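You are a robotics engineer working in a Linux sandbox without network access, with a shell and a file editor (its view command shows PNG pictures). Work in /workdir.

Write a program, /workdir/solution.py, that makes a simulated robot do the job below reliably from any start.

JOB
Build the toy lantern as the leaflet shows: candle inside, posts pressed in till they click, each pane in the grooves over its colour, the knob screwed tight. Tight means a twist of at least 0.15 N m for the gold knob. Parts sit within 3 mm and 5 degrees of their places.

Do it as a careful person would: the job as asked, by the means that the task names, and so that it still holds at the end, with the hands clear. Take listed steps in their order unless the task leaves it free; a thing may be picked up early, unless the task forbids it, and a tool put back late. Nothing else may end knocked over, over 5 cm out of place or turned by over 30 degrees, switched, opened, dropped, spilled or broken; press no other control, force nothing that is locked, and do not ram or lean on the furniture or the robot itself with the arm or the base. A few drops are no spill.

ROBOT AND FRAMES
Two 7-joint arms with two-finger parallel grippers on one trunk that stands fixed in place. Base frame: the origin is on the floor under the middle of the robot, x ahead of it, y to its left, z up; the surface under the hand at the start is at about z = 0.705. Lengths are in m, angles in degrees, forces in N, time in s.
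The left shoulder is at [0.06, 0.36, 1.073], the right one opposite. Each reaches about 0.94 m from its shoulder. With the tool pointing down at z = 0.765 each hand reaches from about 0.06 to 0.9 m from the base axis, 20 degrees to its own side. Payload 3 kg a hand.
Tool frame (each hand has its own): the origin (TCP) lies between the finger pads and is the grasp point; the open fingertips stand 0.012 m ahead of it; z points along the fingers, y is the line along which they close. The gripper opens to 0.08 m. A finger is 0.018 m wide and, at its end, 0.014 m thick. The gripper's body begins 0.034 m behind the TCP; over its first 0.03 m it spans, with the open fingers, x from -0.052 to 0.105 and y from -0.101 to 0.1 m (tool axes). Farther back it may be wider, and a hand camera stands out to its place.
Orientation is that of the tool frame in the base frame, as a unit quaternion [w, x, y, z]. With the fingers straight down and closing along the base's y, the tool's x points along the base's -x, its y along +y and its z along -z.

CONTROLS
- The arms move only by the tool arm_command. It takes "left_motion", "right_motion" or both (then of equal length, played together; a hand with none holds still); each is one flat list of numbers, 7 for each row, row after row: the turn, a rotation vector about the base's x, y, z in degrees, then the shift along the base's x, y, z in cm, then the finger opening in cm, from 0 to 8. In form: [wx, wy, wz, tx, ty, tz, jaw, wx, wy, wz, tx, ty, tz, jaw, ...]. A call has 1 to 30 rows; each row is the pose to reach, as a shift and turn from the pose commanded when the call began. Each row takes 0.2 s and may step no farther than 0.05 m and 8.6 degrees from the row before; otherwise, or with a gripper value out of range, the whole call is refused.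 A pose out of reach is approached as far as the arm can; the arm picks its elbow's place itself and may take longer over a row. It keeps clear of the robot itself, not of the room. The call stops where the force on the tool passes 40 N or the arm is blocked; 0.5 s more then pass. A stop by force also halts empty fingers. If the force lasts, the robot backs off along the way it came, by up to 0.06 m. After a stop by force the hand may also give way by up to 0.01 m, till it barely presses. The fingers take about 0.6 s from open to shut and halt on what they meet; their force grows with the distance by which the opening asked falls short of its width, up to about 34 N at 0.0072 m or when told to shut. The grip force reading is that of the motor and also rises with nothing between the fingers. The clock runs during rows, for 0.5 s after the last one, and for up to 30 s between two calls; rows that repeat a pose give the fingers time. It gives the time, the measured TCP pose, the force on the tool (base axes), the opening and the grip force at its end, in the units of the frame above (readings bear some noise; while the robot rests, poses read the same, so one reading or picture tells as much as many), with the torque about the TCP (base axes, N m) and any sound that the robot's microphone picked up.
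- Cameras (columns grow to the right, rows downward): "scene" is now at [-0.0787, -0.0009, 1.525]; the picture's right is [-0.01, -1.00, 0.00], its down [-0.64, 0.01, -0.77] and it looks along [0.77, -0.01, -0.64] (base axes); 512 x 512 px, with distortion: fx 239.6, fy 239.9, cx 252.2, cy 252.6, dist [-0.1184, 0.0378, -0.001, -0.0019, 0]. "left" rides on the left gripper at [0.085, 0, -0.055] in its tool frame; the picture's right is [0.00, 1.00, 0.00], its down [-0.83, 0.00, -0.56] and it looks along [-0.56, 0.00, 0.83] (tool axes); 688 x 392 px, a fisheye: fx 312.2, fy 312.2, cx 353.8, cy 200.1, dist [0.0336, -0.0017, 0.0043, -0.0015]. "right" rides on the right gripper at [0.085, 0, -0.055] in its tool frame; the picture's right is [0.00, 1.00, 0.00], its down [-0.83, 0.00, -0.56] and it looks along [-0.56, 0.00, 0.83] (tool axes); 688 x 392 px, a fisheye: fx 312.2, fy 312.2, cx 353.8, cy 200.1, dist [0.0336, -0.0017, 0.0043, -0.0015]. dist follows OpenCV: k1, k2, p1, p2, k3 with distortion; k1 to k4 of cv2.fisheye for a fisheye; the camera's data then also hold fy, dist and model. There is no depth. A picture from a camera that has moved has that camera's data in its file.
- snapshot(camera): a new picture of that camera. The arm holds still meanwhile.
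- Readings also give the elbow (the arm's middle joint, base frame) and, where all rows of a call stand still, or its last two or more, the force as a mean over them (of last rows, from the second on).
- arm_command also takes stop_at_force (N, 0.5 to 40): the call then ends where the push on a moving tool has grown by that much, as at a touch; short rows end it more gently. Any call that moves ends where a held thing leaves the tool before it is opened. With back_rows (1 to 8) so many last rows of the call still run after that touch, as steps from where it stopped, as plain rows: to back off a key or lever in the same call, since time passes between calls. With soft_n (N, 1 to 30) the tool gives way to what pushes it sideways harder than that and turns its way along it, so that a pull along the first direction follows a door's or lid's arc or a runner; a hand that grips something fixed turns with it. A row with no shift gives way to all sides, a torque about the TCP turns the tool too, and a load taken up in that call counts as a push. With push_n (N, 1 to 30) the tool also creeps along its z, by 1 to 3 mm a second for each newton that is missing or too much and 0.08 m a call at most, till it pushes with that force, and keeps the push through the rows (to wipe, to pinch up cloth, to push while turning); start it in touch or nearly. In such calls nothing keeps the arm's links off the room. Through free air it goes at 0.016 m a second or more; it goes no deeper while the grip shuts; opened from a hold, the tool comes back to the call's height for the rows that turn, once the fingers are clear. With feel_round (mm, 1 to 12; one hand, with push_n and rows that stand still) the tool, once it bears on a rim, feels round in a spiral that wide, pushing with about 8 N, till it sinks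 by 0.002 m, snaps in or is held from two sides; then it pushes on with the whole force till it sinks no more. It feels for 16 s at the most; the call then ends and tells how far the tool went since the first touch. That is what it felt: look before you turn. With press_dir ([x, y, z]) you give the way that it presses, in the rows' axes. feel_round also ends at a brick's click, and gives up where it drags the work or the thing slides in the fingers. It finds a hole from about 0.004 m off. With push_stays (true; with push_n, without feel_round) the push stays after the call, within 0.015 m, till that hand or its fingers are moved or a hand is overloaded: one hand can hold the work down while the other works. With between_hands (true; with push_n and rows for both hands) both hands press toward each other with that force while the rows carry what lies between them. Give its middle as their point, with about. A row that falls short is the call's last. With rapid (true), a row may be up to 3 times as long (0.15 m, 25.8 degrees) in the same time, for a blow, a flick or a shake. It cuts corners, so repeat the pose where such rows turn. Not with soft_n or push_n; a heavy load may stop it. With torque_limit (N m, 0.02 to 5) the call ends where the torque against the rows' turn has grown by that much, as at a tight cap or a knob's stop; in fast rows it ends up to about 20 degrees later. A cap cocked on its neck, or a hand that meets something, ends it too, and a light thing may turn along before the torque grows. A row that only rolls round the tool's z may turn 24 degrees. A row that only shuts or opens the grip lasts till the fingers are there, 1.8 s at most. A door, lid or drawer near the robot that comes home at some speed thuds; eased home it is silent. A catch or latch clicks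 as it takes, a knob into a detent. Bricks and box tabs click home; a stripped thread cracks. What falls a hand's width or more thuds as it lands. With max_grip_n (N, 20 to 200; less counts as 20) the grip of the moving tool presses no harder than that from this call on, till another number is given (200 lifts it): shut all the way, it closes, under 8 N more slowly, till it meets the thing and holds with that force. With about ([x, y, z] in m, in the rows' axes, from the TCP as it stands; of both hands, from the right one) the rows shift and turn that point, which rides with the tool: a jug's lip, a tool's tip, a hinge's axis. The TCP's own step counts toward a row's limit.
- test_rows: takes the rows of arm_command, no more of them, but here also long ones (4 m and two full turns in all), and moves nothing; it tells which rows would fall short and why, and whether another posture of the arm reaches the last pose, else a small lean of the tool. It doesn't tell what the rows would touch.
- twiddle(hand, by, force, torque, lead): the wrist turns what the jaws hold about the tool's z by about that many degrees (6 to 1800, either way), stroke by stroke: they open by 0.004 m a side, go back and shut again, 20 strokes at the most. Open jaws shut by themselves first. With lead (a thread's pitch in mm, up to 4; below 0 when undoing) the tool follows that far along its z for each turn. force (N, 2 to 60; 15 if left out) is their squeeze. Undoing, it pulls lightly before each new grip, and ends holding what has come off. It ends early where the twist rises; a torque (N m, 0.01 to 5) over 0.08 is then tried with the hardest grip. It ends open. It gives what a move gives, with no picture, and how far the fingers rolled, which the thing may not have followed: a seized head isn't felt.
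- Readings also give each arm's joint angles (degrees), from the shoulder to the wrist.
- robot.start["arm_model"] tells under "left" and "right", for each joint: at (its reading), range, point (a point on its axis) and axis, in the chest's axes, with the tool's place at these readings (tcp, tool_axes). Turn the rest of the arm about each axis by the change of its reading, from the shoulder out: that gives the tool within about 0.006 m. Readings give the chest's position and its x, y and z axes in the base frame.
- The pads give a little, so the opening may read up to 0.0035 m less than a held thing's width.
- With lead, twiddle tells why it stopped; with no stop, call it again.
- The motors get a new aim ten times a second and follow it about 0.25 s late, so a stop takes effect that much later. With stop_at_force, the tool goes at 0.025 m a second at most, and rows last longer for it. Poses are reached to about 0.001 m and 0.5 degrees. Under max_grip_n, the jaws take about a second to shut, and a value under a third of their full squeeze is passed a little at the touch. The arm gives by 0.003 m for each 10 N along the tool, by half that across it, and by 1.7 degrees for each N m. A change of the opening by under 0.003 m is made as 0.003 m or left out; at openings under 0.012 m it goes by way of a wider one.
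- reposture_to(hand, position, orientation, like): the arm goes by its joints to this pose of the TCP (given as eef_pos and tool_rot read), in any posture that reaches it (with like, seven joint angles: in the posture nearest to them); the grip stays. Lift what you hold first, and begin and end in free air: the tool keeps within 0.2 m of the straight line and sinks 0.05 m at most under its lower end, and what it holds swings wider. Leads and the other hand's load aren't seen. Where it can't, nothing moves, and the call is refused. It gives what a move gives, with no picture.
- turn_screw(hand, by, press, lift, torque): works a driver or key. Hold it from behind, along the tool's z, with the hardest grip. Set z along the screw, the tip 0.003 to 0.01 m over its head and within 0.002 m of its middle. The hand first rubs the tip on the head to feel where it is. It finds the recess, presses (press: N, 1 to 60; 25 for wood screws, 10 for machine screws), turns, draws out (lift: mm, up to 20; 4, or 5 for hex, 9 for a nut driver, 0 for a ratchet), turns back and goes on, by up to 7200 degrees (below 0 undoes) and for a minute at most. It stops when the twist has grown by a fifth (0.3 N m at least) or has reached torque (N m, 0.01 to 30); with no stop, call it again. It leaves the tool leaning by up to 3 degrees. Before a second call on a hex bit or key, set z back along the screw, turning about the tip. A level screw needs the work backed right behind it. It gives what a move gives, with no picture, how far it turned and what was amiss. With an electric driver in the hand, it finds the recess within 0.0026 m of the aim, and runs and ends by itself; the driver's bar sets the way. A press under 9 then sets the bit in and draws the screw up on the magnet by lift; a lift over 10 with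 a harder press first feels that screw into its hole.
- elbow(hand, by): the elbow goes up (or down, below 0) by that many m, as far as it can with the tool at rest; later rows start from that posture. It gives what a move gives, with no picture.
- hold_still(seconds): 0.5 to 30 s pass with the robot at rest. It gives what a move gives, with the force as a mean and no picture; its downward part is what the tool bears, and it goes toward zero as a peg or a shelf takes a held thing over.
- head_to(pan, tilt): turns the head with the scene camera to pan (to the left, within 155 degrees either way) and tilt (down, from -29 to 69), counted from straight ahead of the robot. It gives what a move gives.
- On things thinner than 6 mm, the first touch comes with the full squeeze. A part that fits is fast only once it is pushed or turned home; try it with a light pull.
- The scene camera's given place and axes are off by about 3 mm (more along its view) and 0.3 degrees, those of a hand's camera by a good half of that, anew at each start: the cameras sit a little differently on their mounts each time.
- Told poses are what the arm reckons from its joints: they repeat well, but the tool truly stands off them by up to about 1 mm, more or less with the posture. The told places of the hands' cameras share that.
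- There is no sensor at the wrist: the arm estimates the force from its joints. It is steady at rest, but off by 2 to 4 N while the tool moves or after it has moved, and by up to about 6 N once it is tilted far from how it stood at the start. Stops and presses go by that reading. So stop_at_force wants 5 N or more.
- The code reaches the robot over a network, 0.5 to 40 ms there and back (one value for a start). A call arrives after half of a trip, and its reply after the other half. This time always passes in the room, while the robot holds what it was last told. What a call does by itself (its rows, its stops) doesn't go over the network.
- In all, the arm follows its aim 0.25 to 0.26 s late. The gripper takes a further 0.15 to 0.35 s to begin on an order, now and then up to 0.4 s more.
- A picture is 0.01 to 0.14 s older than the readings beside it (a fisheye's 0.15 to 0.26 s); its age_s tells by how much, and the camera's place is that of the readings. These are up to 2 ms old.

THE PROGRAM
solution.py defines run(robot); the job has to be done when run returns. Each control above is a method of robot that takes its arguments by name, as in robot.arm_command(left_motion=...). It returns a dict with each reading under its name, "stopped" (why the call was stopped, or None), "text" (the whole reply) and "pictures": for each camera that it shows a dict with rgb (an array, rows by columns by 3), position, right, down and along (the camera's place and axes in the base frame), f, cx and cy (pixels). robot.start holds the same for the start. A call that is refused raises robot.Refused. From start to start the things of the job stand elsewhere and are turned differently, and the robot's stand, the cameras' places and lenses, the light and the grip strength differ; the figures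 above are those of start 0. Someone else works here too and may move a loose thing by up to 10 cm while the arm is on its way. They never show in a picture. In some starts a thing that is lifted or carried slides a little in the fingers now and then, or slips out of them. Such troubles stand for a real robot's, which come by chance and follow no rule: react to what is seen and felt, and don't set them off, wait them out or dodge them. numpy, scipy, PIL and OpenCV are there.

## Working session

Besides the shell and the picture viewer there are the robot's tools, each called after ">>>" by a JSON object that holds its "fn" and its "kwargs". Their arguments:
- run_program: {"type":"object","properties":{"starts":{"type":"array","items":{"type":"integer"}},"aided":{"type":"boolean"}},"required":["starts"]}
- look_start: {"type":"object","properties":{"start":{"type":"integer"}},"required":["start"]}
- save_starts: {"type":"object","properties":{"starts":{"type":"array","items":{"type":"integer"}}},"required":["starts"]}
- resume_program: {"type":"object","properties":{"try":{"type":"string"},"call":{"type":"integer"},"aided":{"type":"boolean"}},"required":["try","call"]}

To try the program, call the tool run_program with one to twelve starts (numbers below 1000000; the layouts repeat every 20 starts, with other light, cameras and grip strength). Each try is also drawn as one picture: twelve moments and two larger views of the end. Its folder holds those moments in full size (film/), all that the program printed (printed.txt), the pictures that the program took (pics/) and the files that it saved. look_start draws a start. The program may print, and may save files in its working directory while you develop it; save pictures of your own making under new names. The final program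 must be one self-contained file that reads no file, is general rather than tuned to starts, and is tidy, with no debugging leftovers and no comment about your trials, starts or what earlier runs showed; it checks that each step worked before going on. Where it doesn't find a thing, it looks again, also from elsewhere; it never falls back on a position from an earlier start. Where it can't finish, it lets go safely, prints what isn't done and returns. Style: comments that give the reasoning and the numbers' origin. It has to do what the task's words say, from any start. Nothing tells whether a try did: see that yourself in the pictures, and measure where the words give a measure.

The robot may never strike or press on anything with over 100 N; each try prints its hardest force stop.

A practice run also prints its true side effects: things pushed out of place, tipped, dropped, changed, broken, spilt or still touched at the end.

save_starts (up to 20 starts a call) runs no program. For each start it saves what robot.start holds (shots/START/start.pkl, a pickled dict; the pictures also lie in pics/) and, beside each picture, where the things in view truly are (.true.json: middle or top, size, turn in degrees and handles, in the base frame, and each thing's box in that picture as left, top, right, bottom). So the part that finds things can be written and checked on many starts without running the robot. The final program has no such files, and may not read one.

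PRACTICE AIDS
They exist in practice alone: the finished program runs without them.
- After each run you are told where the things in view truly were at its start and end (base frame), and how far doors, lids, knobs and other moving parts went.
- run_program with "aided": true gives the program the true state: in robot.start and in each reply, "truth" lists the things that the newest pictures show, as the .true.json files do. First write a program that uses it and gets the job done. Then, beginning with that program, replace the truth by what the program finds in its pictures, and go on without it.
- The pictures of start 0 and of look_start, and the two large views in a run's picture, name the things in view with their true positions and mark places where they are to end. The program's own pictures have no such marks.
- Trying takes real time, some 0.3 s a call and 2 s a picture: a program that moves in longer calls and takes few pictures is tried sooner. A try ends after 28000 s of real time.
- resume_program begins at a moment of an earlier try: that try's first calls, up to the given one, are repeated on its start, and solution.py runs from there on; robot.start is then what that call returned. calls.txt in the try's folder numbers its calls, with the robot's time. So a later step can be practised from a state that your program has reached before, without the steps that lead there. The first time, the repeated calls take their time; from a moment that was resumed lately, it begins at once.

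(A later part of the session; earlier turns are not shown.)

```bash
cd /workdir; python3 dev/endcheck.py 078 /tmp/end2.png; cmp solution.py old/solution_077.py && cmp solution.py runs/078_start671/solution.py && echo same; sed -n 625,720p src/e_job.py
```

```text
same
        return gap

    def work_on(self, hand, place, gap, spiral):
        """Press or screw on a part that was taken again so high over its seat. Tells whether that ended well."""
        if hand.holds.kind is KNOB:
            self.turned = min(self.turned, (TURNS + 1.5 - gap / PITCH) * 360)  # the gap is known to 1.5 turns
            return self.screw(hand)
        hand.clicked = False
        hand.play([hand.now] * 3, push_n=10, feel_round=spiral)
        self.press_home(hand, self.scene.base @ place @ inverse(hand.grip))
        hand.unload()
        return True

    def build_in(self):
        """Fetch the next part, put it into its place and work on it, till it is seen to sit there."""
        gap, spirals = None, [3, 6, 9]
        for _ in range(9):
            try:
                if gap is None:
                    kind, place = self.scene.next_step()
                    hand = self.fetch(kind, place)
                    if not self.put_in(hand, place):
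                        continue
                    # A leaning hand can't screw: it lets go, and the knob is taken again.
                    done = kind is not KNOB or (tilt_of(hand.now) > 178 and self.screw(hand))
                else:
                    hand = self.take_again(kind, shifted(place, max(gap, 0) * UP))
                    done = self.work_on(hand, place, gap, spirals.pop(0))
                self.let_go(hand)
            except Slipped as slip:
                print(f"The {kind.name} slipped out of the fingers.")
                hand, done = slip.args[0], kind not in (POST, KNOB)
                hand.clicked = False
                hand.set_jaw(min(kind.width + 18 * MM, 0.08))
            gap = self.trace(hand, kind, place)
            if gap is not None and done and gap < 2.5 * MM:
                self.scene.add(kind, place)
                return
            if gap is not None and (not spirals or (kind is KNOB and done)):
                break
        if gap is None:
            raise GiveUp(f"the {kind.name} doesn't stay in the fingers or won't go into its place")
        raise GiveUp(f"the {kind.name} is in its place, but " + ("won't go home" if done else "doesn't prove tight"))

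    def build(self):
        self.begin()
        while self.scene.todo:
            self.build_in()

    def clear_away(self):
        """Put down what is still held, and take both hands away."""
        for hand in self.hands:
            with contextlib.suppress(FellShort, Slipped):
                if hand.holds:
                    self.put_back(hand)
            self.park(hand)


def run(robot):
    job = Job(robot)
    try:
        job.build()
        print("The lantern is built and its knob is tight.")
    except (GiveUp, robot.Refused) as reason:
        missing = ", ".join(kind.name for kind, _ in job.scene.todo)
        print(f"Not finished: {reason}. Not built in: {missing}.")
    job.clear_away()
```

View /tmp/end2.png

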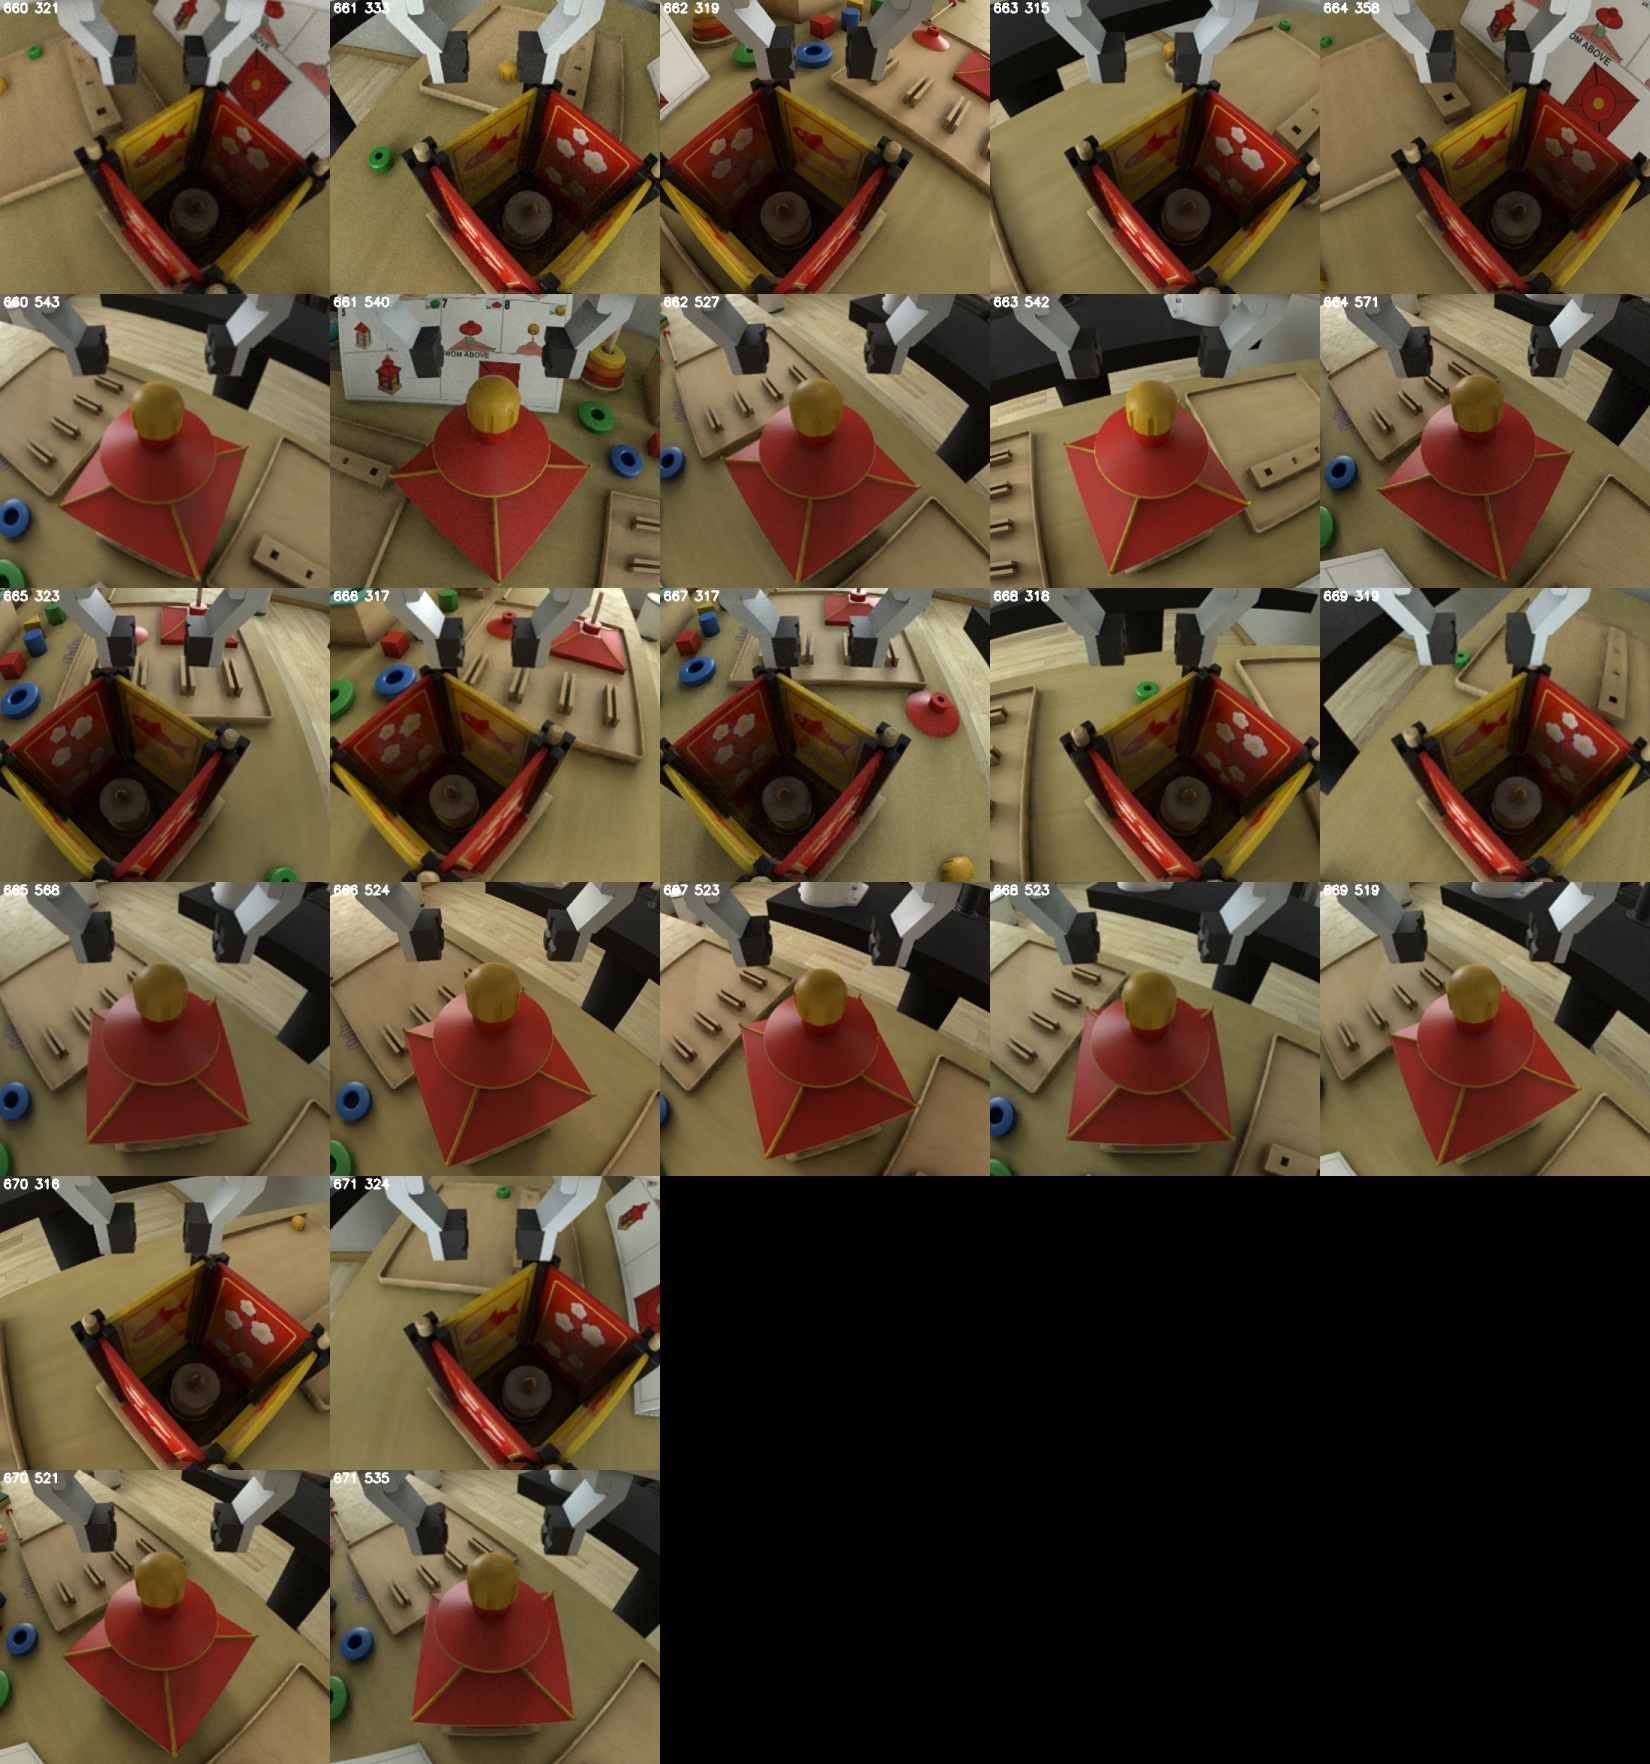

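View /workdir/runs/078_start664/film.png

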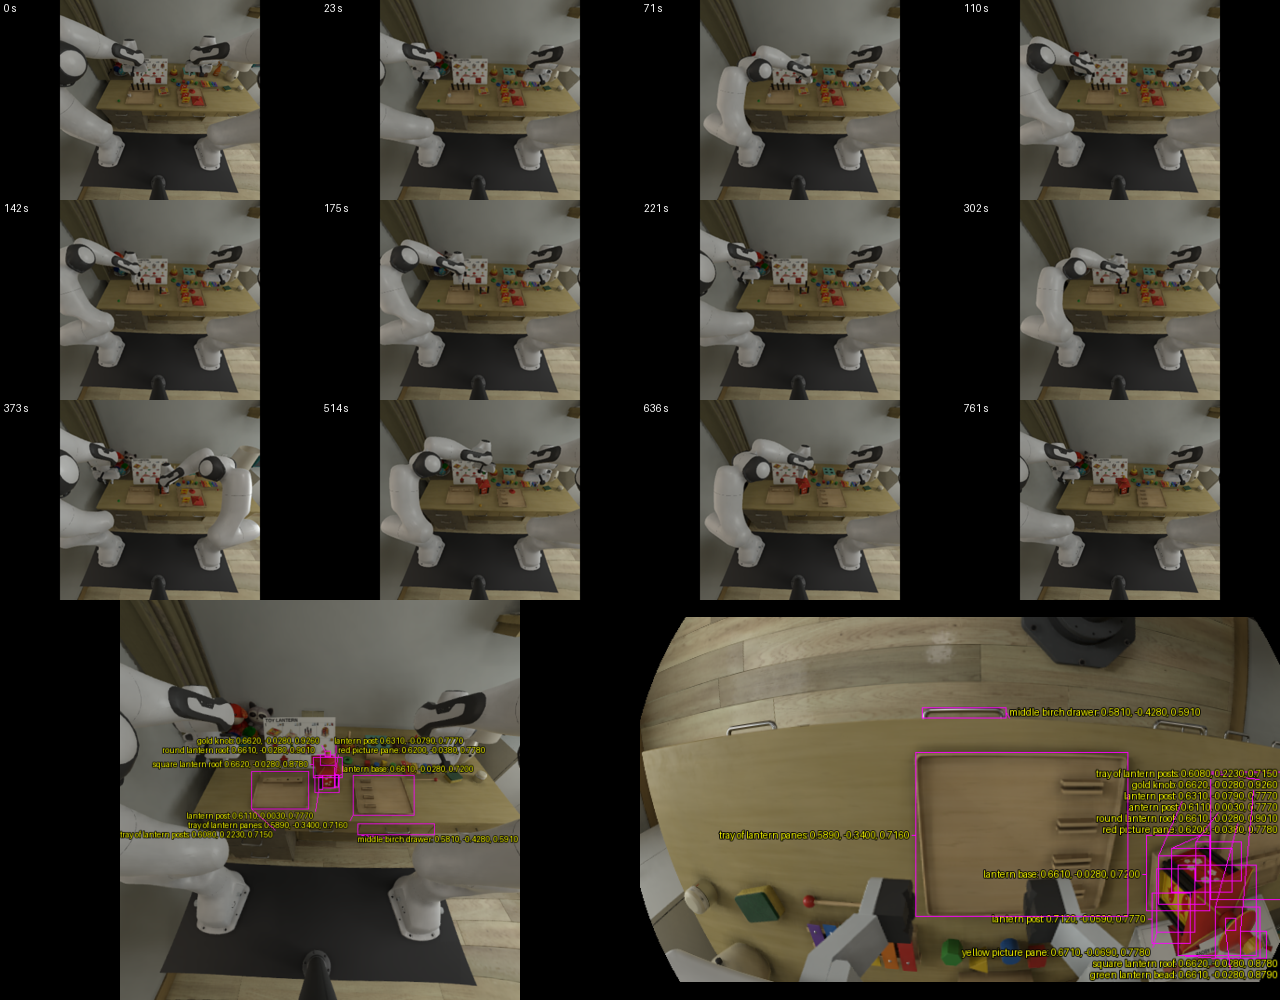

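View /workdir/runs/078_start665/film.png

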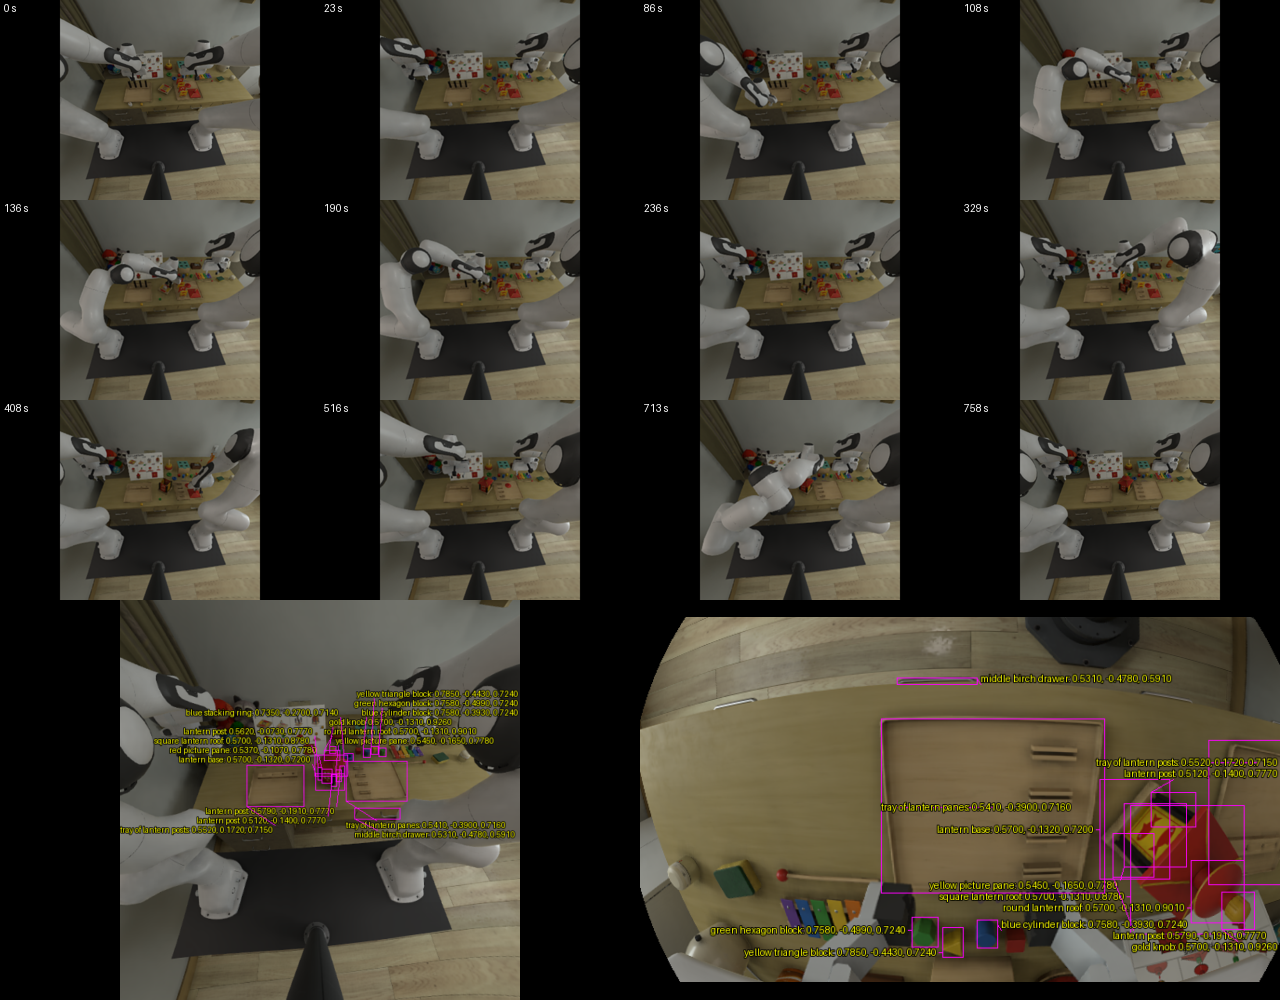

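```bash
cd /workdir; cmp solution.py old/solution_077.py && echo final-in-place; grep -n "^import\|^from" solution.py; grep -nEi "truth|open\(|pickle|imwrite|imread|debug|todo:|start [0-9]|run [0-9]" solution.py; python3 -m pyflakes solution.py 2>&1 | head; sed -n 1,30p solution.py
```

```text
final-in-place
9:import contextlib
10:import functools
11:import itertools
13:import cv2
14:import numpy as np
15:from scipy.spatial import ConvexHull
16:from scipy.spatial.transform import Rotation
1952:        while self.scene.todo:
python3.13: No module named pyflakes
"""Builds the toy lantern in the leaflet's order: candle, posts, panes, square roof, bead, round roof, knob.

The hand cameras survey the table, and every part is located by fitting its outline to the pictures.
For each step the hand and grasp are chosen that have most room, both at the part and at its seat. The
lantern and the grip are measured anew on the way, the part is felt into place, and a last look checks
that it sits. A part that was moved or has dropped is sought again, drawn clear of what is in the
fingers' way and, if it has toppled, passed to the other hand to bring it upright.
"""
import contextlib
import functools
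import itertools

import cv2
import numpy as np
from scipy.spatial import ConvexHull
from scipy.spatial.transform import Rotation

MM = 0.001
UP = np.array([0.0, 0.0, 1.0])
DOWN = np.diag([-1.0, 1.0, -1.0])  # the tool's axes with the fingers down, closing along y
TABLE_Z = 0.705
WOOD = (0.13, 0.36)  # log ratios red/green and green/blue of table and trays, against the gripper's grey
CAMERA_IN_TOOL = np.array([0.085, 0.0, -0.055])


# ---------------------------------------------------------------- poses (4 x 4 matrices)

def turn(x=0.0, y=0.0, z=0.0):
    """Rotation matrix of a rotation vector given in degrees."""
    return cv2.Rodrigues(np.radians([x, y, z]).astype(float))[0]
```

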